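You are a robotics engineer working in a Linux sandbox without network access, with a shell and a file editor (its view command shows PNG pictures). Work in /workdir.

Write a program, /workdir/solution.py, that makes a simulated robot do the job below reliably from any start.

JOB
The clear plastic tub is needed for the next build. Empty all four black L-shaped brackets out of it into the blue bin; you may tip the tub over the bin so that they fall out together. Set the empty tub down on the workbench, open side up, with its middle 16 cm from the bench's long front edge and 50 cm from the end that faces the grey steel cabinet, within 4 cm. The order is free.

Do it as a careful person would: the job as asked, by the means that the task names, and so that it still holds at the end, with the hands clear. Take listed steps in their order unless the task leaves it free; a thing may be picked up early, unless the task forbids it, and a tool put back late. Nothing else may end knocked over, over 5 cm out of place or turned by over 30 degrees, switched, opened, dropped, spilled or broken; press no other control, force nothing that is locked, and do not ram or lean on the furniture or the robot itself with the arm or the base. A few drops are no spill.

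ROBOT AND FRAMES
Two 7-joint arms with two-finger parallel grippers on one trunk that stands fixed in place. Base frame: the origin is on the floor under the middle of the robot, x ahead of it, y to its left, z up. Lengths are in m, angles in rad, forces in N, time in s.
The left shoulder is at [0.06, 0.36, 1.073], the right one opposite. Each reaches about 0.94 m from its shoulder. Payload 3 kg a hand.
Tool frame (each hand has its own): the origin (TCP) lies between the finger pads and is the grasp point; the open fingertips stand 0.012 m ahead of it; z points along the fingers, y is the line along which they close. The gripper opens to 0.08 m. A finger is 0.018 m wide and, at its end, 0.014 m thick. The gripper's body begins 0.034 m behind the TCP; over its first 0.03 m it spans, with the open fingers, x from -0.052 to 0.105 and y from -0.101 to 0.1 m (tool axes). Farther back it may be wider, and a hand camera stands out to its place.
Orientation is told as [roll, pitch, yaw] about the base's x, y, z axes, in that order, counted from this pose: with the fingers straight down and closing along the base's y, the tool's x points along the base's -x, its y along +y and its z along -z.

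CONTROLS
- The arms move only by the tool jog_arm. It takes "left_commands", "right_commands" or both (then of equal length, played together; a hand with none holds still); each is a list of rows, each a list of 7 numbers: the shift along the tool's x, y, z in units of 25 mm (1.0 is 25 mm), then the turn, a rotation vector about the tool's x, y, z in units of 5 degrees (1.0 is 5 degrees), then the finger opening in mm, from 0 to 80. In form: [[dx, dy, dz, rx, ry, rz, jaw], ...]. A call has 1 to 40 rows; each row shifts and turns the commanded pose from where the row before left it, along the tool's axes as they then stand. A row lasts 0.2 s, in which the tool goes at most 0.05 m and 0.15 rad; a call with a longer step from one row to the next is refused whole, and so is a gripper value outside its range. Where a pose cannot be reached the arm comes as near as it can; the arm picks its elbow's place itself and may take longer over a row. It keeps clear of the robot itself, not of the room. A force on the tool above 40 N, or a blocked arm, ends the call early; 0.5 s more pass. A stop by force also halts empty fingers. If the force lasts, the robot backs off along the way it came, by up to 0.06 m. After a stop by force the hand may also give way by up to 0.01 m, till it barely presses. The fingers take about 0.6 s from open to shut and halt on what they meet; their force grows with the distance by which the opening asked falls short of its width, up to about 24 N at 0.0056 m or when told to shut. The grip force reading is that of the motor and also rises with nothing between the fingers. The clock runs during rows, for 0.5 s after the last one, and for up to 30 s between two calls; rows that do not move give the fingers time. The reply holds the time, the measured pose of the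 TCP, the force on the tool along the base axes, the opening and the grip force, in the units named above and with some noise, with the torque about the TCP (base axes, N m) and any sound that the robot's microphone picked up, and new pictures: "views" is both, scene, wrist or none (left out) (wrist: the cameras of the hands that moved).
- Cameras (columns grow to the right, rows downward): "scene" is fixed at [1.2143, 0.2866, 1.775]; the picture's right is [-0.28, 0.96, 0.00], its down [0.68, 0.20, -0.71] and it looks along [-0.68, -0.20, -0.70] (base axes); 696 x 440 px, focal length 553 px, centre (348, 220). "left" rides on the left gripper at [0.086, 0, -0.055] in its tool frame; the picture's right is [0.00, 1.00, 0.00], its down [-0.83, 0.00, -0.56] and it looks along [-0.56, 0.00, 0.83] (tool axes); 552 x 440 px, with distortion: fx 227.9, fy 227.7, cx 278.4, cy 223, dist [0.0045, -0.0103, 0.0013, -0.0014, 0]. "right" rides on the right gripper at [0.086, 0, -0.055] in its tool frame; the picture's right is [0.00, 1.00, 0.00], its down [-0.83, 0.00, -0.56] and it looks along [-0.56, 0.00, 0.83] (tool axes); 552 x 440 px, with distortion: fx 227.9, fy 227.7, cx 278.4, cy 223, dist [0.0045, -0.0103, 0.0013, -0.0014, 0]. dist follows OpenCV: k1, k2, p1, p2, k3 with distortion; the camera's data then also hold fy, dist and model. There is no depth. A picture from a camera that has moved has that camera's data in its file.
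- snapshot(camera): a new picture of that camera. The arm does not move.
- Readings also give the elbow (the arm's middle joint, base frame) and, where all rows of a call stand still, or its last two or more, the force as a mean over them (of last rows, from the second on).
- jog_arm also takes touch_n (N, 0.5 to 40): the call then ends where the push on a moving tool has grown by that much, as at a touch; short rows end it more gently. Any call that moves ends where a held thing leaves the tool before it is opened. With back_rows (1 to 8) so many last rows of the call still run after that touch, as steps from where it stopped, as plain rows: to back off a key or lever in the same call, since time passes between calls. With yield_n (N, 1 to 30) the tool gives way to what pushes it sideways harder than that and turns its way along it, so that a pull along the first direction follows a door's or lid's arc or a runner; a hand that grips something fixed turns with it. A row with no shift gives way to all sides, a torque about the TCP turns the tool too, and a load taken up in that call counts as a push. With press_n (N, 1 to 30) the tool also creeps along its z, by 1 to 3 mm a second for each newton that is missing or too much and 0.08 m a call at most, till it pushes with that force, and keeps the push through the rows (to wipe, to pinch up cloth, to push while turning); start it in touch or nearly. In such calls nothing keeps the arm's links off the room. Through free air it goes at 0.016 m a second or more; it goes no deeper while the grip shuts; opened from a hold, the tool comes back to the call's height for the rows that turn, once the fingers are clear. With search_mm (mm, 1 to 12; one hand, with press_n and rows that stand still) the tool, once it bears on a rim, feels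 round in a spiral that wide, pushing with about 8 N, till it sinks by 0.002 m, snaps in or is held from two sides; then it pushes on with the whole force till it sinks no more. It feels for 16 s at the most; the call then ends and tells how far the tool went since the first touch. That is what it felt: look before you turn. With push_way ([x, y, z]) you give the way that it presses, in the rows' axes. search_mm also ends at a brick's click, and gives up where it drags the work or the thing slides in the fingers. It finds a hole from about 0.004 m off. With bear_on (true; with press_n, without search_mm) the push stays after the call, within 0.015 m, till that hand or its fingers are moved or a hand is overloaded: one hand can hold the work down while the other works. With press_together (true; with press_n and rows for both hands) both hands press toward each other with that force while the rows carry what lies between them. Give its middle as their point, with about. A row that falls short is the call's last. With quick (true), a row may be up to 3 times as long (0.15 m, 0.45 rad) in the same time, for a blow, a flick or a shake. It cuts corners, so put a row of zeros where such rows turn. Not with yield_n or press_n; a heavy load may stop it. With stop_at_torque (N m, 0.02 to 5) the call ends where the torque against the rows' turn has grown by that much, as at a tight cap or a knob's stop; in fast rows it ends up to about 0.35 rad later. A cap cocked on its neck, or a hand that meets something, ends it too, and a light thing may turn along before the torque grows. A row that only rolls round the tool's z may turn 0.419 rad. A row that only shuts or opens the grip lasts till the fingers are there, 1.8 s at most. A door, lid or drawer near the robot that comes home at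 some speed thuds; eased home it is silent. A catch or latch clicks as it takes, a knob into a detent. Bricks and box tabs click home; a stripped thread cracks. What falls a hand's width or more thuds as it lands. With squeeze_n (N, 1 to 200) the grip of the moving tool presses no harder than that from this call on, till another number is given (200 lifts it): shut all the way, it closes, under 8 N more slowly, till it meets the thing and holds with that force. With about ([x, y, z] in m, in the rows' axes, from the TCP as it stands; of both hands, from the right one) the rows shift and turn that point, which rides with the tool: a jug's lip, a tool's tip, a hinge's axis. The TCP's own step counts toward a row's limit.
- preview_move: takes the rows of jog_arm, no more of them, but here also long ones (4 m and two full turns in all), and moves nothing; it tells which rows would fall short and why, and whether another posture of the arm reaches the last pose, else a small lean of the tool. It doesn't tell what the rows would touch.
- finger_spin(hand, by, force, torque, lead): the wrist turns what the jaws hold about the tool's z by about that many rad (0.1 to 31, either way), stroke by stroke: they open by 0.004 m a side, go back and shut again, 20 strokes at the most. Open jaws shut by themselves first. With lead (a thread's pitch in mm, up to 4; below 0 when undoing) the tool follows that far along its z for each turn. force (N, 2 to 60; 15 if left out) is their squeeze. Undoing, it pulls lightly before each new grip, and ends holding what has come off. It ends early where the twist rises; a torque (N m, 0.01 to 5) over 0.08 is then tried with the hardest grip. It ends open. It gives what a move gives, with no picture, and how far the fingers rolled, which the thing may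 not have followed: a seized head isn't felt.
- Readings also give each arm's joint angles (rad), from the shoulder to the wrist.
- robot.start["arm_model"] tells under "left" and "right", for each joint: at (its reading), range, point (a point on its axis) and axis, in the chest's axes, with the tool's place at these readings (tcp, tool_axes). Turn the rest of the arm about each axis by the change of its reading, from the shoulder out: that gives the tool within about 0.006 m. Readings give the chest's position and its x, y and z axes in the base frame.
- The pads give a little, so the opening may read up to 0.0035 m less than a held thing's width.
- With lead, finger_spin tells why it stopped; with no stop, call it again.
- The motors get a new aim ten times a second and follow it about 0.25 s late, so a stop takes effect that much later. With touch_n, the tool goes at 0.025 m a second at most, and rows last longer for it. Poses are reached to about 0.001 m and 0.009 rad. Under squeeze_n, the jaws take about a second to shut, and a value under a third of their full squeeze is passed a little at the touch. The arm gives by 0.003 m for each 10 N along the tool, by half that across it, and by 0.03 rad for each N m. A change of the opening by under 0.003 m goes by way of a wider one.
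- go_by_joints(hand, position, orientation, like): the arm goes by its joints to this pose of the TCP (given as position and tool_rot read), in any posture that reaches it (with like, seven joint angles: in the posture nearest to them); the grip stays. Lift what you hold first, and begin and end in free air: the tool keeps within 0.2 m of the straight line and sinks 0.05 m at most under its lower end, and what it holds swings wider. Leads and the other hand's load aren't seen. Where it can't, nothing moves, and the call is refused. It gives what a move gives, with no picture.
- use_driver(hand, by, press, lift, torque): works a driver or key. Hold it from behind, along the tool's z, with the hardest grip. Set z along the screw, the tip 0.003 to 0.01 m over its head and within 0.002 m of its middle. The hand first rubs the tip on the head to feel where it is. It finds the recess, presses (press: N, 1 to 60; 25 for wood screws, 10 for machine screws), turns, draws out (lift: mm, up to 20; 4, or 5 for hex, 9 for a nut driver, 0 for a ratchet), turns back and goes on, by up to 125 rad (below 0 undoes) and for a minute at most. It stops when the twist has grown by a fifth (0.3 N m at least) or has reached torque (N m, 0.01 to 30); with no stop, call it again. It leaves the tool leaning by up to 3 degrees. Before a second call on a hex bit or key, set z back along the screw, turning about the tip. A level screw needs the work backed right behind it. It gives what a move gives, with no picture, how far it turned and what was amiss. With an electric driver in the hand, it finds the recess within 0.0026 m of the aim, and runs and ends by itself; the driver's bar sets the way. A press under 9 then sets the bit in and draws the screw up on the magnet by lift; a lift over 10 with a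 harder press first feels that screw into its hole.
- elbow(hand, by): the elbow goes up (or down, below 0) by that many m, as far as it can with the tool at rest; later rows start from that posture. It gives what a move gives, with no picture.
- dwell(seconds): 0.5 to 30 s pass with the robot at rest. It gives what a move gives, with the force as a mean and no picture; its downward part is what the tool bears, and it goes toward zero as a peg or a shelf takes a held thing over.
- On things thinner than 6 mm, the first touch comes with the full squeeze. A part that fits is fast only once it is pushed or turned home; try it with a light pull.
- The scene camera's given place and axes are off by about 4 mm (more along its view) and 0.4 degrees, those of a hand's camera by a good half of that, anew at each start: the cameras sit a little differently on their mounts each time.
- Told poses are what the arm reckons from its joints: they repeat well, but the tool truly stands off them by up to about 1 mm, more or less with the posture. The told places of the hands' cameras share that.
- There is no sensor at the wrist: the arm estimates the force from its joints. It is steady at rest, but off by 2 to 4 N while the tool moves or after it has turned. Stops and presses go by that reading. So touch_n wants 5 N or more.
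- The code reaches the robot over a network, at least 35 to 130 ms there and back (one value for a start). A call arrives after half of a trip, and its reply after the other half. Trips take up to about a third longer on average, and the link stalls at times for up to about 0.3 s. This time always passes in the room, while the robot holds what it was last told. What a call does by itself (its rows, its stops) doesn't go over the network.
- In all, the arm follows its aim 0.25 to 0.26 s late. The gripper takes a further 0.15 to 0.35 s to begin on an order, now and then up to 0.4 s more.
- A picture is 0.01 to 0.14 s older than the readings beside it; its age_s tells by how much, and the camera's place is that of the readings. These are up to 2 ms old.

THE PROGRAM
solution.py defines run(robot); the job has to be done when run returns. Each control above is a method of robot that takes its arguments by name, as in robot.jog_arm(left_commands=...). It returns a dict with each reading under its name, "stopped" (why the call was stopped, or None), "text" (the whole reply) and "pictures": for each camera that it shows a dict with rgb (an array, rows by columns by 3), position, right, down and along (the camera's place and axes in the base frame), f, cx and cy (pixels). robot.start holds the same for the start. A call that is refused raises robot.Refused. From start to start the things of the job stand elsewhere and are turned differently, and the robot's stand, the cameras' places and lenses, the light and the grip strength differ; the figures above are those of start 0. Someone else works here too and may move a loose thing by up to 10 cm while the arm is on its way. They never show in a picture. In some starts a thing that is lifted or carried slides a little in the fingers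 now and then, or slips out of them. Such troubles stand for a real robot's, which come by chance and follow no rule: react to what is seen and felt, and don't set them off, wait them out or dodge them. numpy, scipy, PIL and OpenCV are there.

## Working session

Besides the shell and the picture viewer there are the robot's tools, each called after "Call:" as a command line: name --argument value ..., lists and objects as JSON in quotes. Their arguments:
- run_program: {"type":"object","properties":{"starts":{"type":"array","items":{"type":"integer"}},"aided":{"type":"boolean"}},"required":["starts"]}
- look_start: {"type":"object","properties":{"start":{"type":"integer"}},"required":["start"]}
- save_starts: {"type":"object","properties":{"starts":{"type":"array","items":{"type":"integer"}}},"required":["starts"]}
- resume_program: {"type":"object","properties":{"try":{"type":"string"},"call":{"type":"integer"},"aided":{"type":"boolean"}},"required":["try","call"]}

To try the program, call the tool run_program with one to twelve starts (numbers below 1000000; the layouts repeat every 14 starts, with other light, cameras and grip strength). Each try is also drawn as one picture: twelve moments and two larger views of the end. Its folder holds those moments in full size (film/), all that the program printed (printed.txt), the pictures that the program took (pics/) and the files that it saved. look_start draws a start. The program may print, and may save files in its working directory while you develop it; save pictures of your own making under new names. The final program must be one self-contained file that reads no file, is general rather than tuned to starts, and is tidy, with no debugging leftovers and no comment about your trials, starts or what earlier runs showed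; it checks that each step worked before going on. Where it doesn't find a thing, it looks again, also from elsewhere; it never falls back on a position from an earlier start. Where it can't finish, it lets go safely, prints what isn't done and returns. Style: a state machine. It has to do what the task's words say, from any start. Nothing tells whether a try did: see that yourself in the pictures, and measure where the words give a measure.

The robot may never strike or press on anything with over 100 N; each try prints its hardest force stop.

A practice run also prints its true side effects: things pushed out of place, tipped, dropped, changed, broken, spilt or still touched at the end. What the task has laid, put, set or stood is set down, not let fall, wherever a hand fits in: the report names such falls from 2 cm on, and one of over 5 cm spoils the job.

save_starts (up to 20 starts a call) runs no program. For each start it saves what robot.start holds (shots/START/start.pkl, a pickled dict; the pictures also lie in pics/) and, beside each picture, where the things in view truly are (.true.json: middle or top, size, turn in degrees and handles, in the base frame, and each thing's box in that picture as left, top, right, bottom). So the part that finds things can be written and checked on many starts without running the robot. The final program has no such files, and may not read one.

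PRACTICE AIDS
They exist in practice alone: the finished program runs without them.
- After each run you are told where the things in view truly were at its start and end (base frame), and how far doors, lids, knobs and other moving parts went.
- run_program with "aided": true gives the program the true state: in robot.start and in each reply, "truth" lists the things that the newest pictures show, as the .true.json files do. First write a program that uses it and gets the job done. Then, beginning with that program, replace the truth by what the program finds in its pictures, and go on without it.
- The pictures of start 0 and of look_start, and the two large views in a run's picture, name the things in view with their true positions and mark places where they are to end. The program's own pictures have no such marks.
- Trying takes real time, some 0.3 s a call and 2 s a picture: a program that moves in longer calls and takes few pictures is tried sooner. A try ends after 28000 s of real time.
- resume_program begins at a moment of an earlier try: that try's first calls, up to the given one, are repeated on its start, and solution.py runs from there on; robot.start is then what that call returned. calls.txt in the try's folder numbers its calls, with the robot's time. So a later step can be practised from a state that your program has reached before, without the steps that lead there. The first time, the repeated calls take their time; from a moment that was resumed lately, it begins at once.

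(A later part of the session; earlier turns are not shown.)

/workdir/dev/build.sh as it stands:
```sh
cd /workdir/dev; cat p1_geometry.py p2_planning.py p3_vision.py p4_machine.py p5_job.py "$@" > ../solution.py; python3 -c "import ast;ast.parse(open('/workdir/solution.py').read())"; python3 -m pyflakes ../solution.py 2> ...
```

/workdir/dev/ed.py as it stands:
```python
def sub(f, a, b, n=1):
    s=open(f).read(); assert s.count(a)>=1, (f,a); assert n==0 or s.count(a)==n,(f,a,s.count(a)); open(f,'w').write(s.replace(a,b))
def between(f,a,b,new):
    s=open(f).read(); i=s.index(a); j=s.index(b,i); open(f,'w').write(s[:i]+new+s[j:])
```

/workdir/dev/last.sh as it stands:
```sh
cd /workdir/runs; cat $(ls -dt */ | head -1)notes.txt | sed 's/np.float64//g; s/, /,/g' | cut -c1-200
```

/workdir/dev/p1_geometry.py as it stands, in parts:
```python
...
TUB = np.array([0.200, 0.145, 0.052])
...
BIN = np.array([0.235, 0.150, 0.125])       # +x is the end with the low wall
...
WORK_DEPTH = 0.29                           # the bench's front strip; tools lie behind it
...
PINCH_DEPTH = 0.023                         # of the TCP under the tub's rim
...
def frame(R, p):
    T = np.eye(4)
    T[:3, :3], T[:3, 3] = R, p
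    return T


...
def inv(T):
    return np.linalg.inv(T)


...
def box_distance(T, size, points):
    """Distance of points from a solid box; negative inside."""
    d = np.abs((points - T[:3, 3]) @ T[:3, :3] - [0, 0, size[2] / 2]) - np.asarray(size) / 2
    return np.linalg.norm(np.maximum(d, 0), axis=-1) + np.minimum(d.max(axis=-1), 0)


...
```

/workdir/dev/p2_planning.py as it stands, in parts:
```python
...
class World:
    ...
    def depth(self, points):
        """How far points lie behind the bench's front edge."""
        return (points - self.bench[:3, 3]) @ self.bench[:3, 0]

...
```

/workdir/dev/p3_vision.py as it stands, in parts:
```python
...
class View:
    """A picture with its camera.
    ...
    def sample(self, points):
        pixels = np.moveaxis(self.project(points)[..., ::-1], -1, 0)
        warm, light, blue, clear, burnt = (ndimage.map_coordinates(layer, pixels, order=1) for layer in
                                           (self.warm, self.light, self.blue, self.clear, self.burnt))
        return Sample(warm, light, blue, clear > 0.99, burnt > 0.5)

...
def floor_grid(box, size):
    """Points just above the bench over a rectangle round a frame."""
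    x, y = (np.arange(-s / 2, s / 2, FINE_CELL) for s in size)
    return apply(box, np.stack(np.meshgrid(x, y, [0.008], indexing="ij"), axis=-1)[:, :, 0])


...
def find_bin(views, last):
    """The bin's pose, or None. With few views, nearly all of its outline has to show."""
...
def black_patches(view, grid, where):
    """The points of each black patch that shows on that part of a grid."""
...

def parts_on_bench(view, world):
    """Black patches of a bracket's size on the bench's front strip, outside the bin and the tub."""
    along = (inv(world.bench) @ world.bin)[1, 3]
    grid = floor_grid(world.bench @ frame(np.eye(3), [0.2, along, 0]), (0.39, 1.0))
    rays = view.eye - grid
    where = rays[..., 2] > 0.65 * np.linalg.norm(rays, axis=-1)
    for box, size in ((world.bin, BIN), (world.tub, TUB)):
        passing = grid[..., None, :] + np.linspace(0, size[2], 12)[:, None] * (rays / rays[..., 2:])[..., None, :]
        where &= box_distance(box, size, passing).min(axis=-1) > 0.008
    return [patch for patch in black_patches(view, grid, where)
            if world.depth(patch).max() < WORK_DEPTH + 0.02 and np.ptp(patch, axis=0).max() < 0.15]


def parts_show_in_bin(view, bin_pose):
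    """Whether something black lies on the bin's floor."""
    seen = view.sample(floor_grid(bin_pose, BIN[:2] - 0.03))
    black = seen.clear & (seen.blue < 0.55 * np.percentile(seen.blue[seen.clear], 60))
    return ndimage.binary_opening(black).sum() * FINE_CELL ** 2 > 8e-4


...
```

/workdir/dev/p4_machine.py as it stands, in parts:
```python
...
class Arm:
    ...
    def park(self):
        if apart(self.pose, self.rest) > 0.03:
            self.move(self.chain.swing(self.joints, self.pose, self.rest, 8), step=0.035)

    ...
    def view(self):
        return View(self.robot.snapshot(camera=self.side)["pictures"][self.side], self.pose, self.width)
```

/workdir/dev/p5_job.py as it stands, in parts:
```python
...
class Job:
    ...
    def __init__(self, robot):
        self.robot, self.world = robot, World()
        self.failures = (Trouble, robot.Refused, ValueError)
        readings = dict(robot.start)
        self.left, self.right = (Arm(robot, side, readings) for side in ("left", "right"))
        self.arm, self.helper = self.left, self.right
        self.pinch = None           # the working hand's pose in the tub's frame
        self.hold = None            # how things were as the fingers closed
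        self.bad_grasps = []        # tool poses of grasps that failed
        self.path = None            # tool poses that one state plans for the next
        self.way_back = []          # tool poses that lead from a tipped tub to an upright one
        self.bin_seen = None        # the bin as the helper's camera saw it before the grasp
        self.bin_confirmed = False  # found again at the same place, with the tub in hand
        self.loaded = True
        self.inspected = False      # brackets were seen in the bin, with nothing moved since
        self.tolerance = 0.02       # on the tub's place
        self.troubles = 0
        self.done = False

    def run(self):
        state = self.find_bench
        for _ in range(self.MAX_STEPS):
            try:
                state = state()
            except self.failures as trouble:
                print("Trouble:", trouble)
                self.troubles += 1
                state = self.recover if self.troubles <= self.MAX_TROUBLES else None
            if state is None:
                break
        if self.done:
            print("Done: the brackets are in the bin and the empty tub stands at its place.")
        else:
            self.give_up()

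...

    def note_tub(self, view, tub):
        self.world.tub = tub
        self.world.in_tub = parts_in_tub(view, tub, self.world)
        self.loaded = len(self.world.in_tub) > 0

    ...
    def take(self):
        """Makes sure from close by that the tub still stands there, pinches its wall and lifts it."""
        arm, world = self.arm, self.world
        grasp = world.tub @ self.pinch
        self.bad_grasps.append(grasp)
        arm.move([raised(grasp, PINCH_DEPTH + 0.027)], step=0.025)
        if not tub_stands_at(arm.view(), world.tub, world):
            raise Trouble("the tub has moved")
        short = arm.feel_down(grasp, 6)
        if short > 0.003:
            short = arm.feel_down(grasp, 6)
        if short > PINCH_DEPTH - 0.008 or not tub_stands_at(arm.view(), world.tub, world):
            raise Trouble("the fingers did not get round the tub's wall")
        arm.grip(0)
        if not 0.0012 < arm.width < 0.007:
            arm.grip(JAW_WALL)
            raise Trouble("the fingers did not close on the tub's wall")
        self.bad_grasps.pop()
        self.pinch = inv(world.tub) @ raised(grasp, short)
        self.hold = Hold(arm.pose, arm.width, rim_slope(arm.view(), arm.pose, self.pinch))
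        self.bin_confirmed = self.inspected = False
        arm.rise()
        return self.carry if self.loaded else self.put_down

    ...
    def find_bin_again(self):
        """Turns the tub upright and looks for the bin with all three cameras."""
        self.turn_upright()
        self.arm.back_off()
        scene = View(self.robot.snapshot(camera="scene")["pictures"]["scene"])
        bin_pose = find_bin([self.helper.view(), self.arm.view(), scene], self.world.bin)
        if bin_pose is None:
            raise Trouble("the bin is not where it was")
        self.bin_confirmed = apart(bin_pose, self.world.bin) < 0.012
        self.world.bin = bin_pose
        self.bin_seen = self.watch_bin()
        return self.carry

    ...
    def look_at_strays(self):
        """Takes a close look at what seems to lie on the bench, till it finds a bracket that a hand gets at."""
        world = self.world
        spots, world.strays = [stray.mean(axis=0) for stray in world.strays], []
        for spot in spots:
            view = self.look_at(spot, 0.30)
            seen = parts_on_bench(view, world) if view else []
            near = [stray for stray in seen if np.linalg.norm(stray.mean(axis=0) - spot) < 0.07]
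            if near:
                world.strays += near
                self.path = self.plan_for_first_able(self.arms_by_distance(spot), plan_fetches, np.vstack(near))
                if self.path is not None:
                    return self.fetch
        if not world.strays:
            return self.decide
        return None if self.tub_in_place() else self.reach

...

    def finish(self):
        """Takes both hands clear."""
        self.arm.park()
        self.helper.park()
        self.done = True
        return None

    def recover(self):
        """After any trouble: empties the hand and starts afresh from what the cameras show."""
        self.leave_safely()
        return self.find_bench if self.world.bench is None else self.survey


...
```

Call:
resume_program --try "028_start20" --call 13 --aided true

```text
start 20: the program ran to its end; ended at 57 s after 38 calls; force stops 0; side effects: parts tub is still touched; picture: runs/035_start20/film.png
truly, at the start (base frame, m): short camera bracket middle [0.696, 0.297, 0.917], turned 2.0 degrees; parts bin middle [0.684, 0.015, 0.962], turned 63.0 degrees; long camera bracket middle [0.776, 0.3, 0.917], turned 2.0 degrees; tiny camera bracket middle [0.774, 0.352, 0.917], turned 2.0 degrees; medium camera bracket middle [0.694, 0.349, 0.917], turned 2.0 degrees; clear parts tub middle [0.735, 0.324, 0.926], turned 2.0 degrees; workbench front strip top [0.69, 0.12, 0.9], turned -90.0 degrees
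truly, at the end (base frame, m): short camera bracket middle [0.695, 0.298, 1.099], turned 2.0 degrees; parts bin middle [0.684, 0.015, 0.962], turned 63.0 degrees; long camera bracket middle [0.775, 0.301, 1.1], turned 2.0 degrees; tiny camera bracket middle [0.773, 0.353, 1.101], turned 2.0 degrees; medium camera bracket middle [0.693, 0.35, 1.101], turned 2.0 degrees; clear parts tub middle [0.734, 0.325, 1.109], turned 2.0 degrees; workbench front strip top [0.69, 0.12, 0.9], turned -90.0 degrees; brushless motor middle [0.92, 0.29, 0.923], turned -90.0 degrees; carbon motor plate middle [0.92, 0.1, 0.921], turned -97.0 degrees; assembly jig middle [0.92, 0.1, 0.91], turned -97.0 degrees; battery pack middle [1.09, 0.275, 0.925], turned 11.0 degrees
```

```bash
cd /workdir/dev; sh last.sh; echo "OPTS=dict(wall=[-0.096,0],tilt=28)" > opts.py; sh build.sh opts.py exp6.py
```

```text
[-0.0275      0.06878535  0.029     ] 34.8 0.0027 23.7
up ([-28,-69,8],2) [[-39,-26,-11],[41,-23,-10],[39,29,-9],[-41,26,-9]]
end 56.8
1355 ../solution.py
```

Call:
resume_program --try "028_start20" --call 13 --aided true

```text
start 20: the program ran to its end; ended at 54 s after 38 calls; force stops 0; side effects: parts tub is still touched; picture: runs/036_start20/film.png
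truly, at the start (base frame, m): short camera bracket middle [0.696, 0.297, 0.917], turned 2.0 degrees; parts bin middle [0.684, 0.015, 0.962], turned 63.0 degrees; long camera bracket middle [0.776, 0.3, 0.917], turned 2.0 degrees; tiny camera bracket middle [0.774, 0.352, 0.917], turned 2.0 degrees; medium camera bracket middle [0.694, 0.349, 0.917], turned 2.0 degrees; clear parts tub middle [0.735, 0.324, 0.926], turned 2.0 degrees; workbench front strip top [0.69, 0.12, 0.9], turned -90.0 degrees
truly, at the end (base frame, m): short camera bracket middle [0.663, 0.295, 1.113], turned 2.0 degrees; parts bin middle [0.684, 0.015, 0.962], turned 63.0 degrees; long camera bracket middle [0.703, 0.309, 1.134], turned 7.0 degrees; tiny camera bracket middle [0.703, 0.348, 1.134], turned 2.0 degrees; medium camera bracket middle [0.67, 0.348, 1.118], turned 2.0 degrees; clear parts tub middle [0.726, 0.323, 1.156], turned 2.0 degrees; workbench front strip top [0.69, 0.12, 0.9], turned -90.0 degrees; brushless motor middle [0.92, 0.29, 0.923], turned -90.0 degrees; carbon motor plate middle [0.92, 0.1, 0.921], turned -97.0 degrees; assembly jig middle [0.92, 0.1, 0.91], turned -97.0 degrees
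```

```bash
cd /workdir/dev; sh last.sh
```

```text
[-9.62853519e-02  1.17915548e-17  2.90000000e-02] 32.2 0.0027 23.7
up ([-2,95,13],26) [[-64,-27,-42],[-24,-14,-22],[-23,26,-21],[-57,25,-37]]
end 54.3
```

```bash
cd /workdir/dev; echo "OPTS=dict(wall=[-0.096,0])" > opts.py; sh build.sh opts.py exp6.py
```

```text
1355 ../solution.py
```

Call:
resume_program --try "028_start20" --call 13 --aided true

```text
start 20: the program ran to its end; ended at 54 s after 38 calls; force stops 0; side effects: parts tub is still touched; picture: runs/037_start20/film.png
truly, at the start (base frame, m): short camera bracket middle [0.696, 0.297, 0.917], turned 2.0 degrees; parts bin middle [0.684, 0.015, 0.962], turned 63.0 degrees; long camera bracket middle [0.776, 0.3, 0.917], turned 2.0 degrees; tiny camera bracket middle [0.774, 0.352, 0.917], turned 2.0 degrees; medium camera bracket middle [0.694, 0.349, 0.917], turned 2.0 degrees; clear parts tub middle [0.735, 0.324, 0.926], turned 2.0 degrees; workbench front strip top [0.69, 0.12, 0.9], turned -90.0 degrees
truly, at the end (base frame, m): short camera bracket middle [0.696, 0.298, 1.101], turned 2.0 degrees; parts bin middle [0.684, 0.015, 0.962], turned 63.0 degrees; long camera bracket middle [0.776, 0.301, 1.099], turned 2.0 degrees; tiny camera bracket middle [0.774, 0.353, 1.099], turned 2.0 degrees; medium camera bracket middle [0.694, 0.35, 1.101], turned 2.0 degrees; clear parts tub middle [0.735, 0.324, 1.109], turned 2.0 degrees; workbench front strip top [0.69, 0.12, 0.9], turned -90.0 degrees; brushless motor middle [0.92, 0.29, 0.923], turned -90.0 degrees; carbon motor plate middle [0.92, 0.1, 0.921], turned -97.0 degrees; assembly jig middle [0.92, 0.1, 0.91], turned -97.0 degrees
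```

```bash
cd /workdir/dev; sh last.sh
```

```text
[-9.62853519e-02  1.17915548e-17  2.90000000e-02] 32.2 0.0027 23.7
up ([-1,95,13],2) [[-39,-27,-8],[41,-24,-11],[39,28,-11],[-41,25,-8]]
end 54.0
```

```bash
cd /workdir/dev; echo "OPTS=dict(wall=[-0.096,0],squeeze=23,moves=10)" > opts.py; sh build.sh opts.py exp6.py
```

```text
1355 ../solution.py
```

Call:
resume_program --try "028_start20" --call 15 --aided true

```text
start 20: the program ran to its end; ended at 51 s after 26 calls; force stops 0; side effects: parts tub is still touched; picture: runs/038_start20/film.png
truly, at the start (base frame, m): short camera bracket middle [0.696, 0.297, 0.917], turned 2.0 degrees; parts bin middle [0.684, 0.015, 0.962], turned 63.0 degrees; long camera bracket middle [0.776, 0.3, 0.917], turned 2.0 degrees; tiny camera bracket middle [0.774, 0.352, 0.917], turned 2.0 degrees; medium camera bracket middle [0.694, 0.349, 0.917], turned 2.0 degrees; clear parts tub middle [0.735, 0.324, 0.926], turned 2.0 degrees; workbench front strip top [0.69, 0.12, 0.9], turned -90.0 degrees
truly, at the end (base frame, m): short camera bracket middle [0.695, 0.298, 1.101], turned 2.0 degrees; parts bin middle [0.684, 0.015, 0.962], turned 63.0 degrees; long camera bracket middle [0.775, 0.301, 1.099], turned 2.0 degrees; tiny camera bracket middle [0.774, 0.353, 1.099], turned 2.0 degrees; medium camera bracket middle [0.694, 0.35, 1.101], turned 2.0 degrees; clear parts tub middle [0.735, 0.325, 1.109], turned 2.0 degrees; workbench front strip top [0.69, 0.12, 0.9], turned -90.0 degrees; brushless motor middle [0.92, 0.29, 0.923], turned -90.0 degrees; carbon motor plate middle [0.92, 0.1, 0.921], turned -97.0 degrees; assembly jig middle [0.92, 0.1, 0.91], turned -97.0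 degrees
```

```bash
cd /workdir/dev; sh last.sh; echo "OPTS=dict(wall=[0,0.069],moves=10)" > opts.py; sh build.sh opts.py exp6.py
```

```text
[-9.62853519e-02  1.17915548e-17  2.90000000e-02] 35.0 0.0027 23.7
up ([1,95,14],2) [[-39,-27,-8],[41,-24,-10],[39,28,-10],[-41,25,-8]]
end 51.0
1355 ../solution.py
```

Call:
resume_program --try "028_start20" --call 8 --aided true

```text
start 20: the program ran to its end; ended at 42 s after 26 calls; force stops 0; side effects: parts tub is still touched; picture: runs/039_start20/film.png
truly, at the start (base frame, m): short camera bracket middle [0.696, 0.297, 0.917], turned 2.0 degrees; parts bin middle [0.684, 0.015, 0.962], turned 63.0 degrees; long camera bracket middle [0.776, 0.3, 0.917], turned 2.0 degrees; tiny camera bracket middle [0.774, 0.352, 0.917], turned 2.0 degrees; medium camera bracket middle [0.694, 0.349, 0.917], turned 2.0 degrees; clear parts tub middle [0.735, 0.324, 0.926], turned 2.0 degrees; workbench front strip top [0.69, 0.12, 0.9], turned -90.0 degrees
truly, at the end (base frame, m): short camera bracket middle [0.685, 0.278, 1.048], turned -11.0 degrees; parts bin middle [0.684, 0.015, 0.962], turned 63.0 degrees; long camera bracket middle [0.731, 0.278, 1.064], turned 1.0 degrees; tiny camera bracket middle [0.73, 0.318, 1.066], turned 74.0 degrees; medium camera bracket middle [0.69, 0.308, 1.049], turned 4.0 degrees; clear parts tub middle [0.747, 0.324, 1.083], turned 4.0 degrees; workbench front strip top [0.69, 0.12, 0.9], turned -90.0 degrees; brushless motor middle [0.92, 0.29, 0.923], turned -90.0 degrees; carbon motor plate middle [0.92, 0.1, 0.921], turned -97.0 degrees; assembly jig middle [0.92, 0.1, 0.91], turned -97.0 degrees; battery pack middle [1.09, 0.275, 0.925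], turned 11.0 degrees; battery pack middle [1.075, 0.2, 0.925], turned -8.0 degrees
truly, parts that move: bench scale tare button slides from 0 (shut) to 2 (open) mm: -0 at the start, -0 to -0 on the way, -0 at the end
```

```bash
cd /workdir/dev; sh last.sh
```

```text
[0.0275     0.06878535 0.029     ] 28.0 0.0027 23.7
up ([-27,68,21],2) [[-39,-27,-10],[41,-23,-10],[39,31,-8],[-41,25,-8]]
0 29.6 0.0029 [] [-15,68,36,22,-69,-38,-14,23,-52,32,8,-20,33,-61,-16,-28]
1 31.0 0.0027 [] [-15,67,38,22,-63,-45,-34,-17,-45,-18,-17,-5,-17,-57,-15,-33]
end 41.9
```

```bash
cd /workdir
cd dev; python3 - <<'E'
exec(open('ed.py').read())
between('p3_vision.py','def parts_on_bench','def parts_show_in_bin','''def parts_on_bench(view, world, earlier=None):
    """Black patches of a bracket's size on the bench, outside the bin and the tub.

    Among the tools behind the front strip, a patch counts only where an `earlier` view from the same
    place shows nothing black."""
    along = (inv(world.bench) @ world.bin)[1, 3]
    grid = floor_grid(world.bench @ frame(np.eye(3), [0.28, along, 0]), (0.55, 1.1))
    rays = view.eye - grid
    where = rays[..., 2] > 0.65 * np.linalg.norm(rays, axis=-1)
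    for box, size in ((world.bin, BIN), (world.tub, TUB)):
        passing = grid[..., None, :] + np.linspace(0, size[2], 12)[:, None] * (rays / rays[..., 2:])[..., None, :]
        where &= box_distance(box, size, passing).min(axis=-1) > 0.008
    return [patch for patch in black_patches(view, grid, where) if np.ptp(patch, axis=0).max() < 0.15
            and (world.depth(patch).max() < WORK_DEPTH + 0.02
                 or earlier is not None and (earlier.sample(patch).light > 0.45).mean() > 0.7)]


''')
f='p5_job.py'
sub(f,'''        self.arm, self.helper = self.left, self.right
''','''        self.arm, self.helper = self.left, self.right
        self.first_scene = View(robot.start["pictures"]["scene"])
''')
sub(f,'''    def note_tub(self''','''    def scene(self):
        return View(self.robot.snapshot(camera="scene")["pictures"]["scene"])

    def note_tub(self''')
sub(f,'''        scene = View(self.robot.snapshot(camera="scene")["pictures"]["scene"])
        bin_pose = find_bin([self.helper.view(), self.arm.view(), scene], self.world.bin)''','''        bin_pose = find_bin([self.helper.view(), self.arm.view(), self.scene()], self.world.bin)''')
sub(f,'''        if short > PINCH_DEPTH - 0.008 or not tub_stands_at''','''        allowed = 0.006 if len(self.bad_grasps) <= 3 else 0.013     # the tub sags in a shallow pinch
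        if short > allowed or not tub_stands_at''')
sub(f,'''            seen = parts_on_bench(view, world) if view else []
            near = [stray for stray in seen if np.linalg.norm(stray.mean(axis=0) - spot) < 0.07]
''','''            near = (patches_near(spot, parts_on_bench(view, world) if view else [])
                    or patches_near(spot, parts_on_bench(self.scene(), world, self.first_scene)))
''')
between(f,'    def finish','    def recover','''    def finish(self):
        """Takes both hands clear and has the scene camera look behind the bin."""
        self.arm.park()
        self.helper.park()
        self.world.strays = parts_on_bench(self.scene(), self.world, self.first_scene)
        if self.world.strays:
            return self.look_at_strays
        self.done = True
        return None

''')
sub(f,'"Done: the brackets are in the bin and the empty tub stands at its place."','"Done: the tub is emptied into the bin and stands at its place; no bracket shows on the bench."')
sub('p3_vision.py','def parts_show_in_bin','''def patches_near(spot, patches):
    return [patch for patch in patches if np.linalg.norm(patch.mean(axis=0) - spot) < 0.07]


def parts_show_in_bin''')
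E
cat > exp7.py <<'E'

# ---- resume with the start's pictures
_run = run
def run(robot):
    S = pickle.load(open('/workdir/shots/%d/start.pkl' % SHOT, 'rb'))
    class R:
        start = {**robot.start, 'pictures': S['pictures']}; Refused = robot.Refused
        def jog_arm(s, **k): return robot.jog_arm(**k)
        def preview_move(s, **k): return robot.preview_move(**k)
        def snapshot(s, **k): return robot.snapshot(**k)
    _run(R())
E
echo "SHOT=20" > opts.py; sh build.sh spy.py opts.py exp7.py
```

```text
1410 ../solution.py
```

Call:
save_starts --starts '[20]'

```text
shots/20: start.pkl, pics/000_scene.true.json, pics/000_right.true.json, pics/000_left.true.json
```

Call:
resume_program --try "028_start20" --call 52 --aided true

```text
start 20: the program ran to its end; ended at 146 s after 29 calls; force stops 0; side effects: none; picture: runs/041_start20/film.png
truly, at the start (base frame, m): short camera bracket middle [0.696, 0.297, 0.917], turned 2.0 degrees; parts bin middle [0.684, 0.015, 0.962], turned 63.0 degrees; long camera bracket middle [0.776, 0.3, 0.917], turned 2.0 degrees; tiny camera bracket middle [0.774, 0.352, 0.917], turned 2.0 degrees; medium camera bracket middle [0.694, 0.349, 0.917], turned 2.0 degrees; clear parts tub middle [0.735, 0.324, 0.926], turned 2.0 degrees; workbench front strip top [0.69, 0.12, 0.9], turned -90.0 degrees
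truly, at the end (base frame, m): short camera bracket middle [0.636, 0.058, 0.919], turned -45.0 degrees; parts bin middle [0.683, 0.014, 0.962], turned 63.0 degrees; long camera bracket middle [0.751, -0.016, 0.917], turned -146.0 degrees; tiny camera bracket middle [0.852, 0.036, 0.912], turned -26.0 degrees; medium camera bracket middle [0.686, 0.043, 0.919], turned 26.0 degrees; clear parts tub middle [0.709, -0.221, 0.926], turned -15.0 degrees; workbench front strip top [0.69, 0.12, 0.9], turned -90.0 degrees
truly, parts that move: near jig screw turns from 0 (shut) to 612 (open) degrees: 0 at the start, 0 to 0 on the way, 0 at the end; shrink sleeve slides from -12 (shut) to 76 (open) mm: -0 at the start, -0 to -0 on the way, -0 at the end; bench scale tare button slides from 0 (shut) to 2 (open) mm: -0 at the start, -0 to -0 on the way, -0 at the end; outer jig screw turns from 0 (shut) to 612 (open) degrees: 0 at the start, 0 to 0 on the way, 0 at the end
```

```bash
cd /workdir/dev; sh last.sh
```

```text
find_bench r t 87.7 cpu 0.2 loaded  goal [1. 1.]
survey r t 106.2 cpu 2.2   tub [2. 3.] 0 bin [3. 4.] -1
inspect r t 124.9 cpu 1.6  STRAY tub [2. 3.] 0 bin [3. 4.] -1
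look_at_strays r t 142.1 cpu 1.5  STRAY tub [2. 3.] 0 bin [3. 4.] -1
Not done: not all brackets were seen to be in the bin.
give_up r t 145.9 cpu 0.0  STRAY tub [2. 3.] 0 bin [3. 4.] -1
END False troubles 0 t 145.9
```

```bash
cd /workdir/dev; cat build.sh; wc -l p*.py
```

```text
cd /workdir/dev; cat p1_geometry.py p2_planning.py p3_vision.py p4_machine.py p5_job.py "$@" > ../solution.py; python3 -c "import ast;ast.parse(open('/workdir/solution.py').read())"; python3 -m pyflakes ../solution.py 2>/dev/null | head; wc -l ../solution.py
  199 p1_geometry.py
  293 p2_planning.py
  353 p3_vision.py
  106 p4_machine.py
  387 p5_job.py
 1338 total
```

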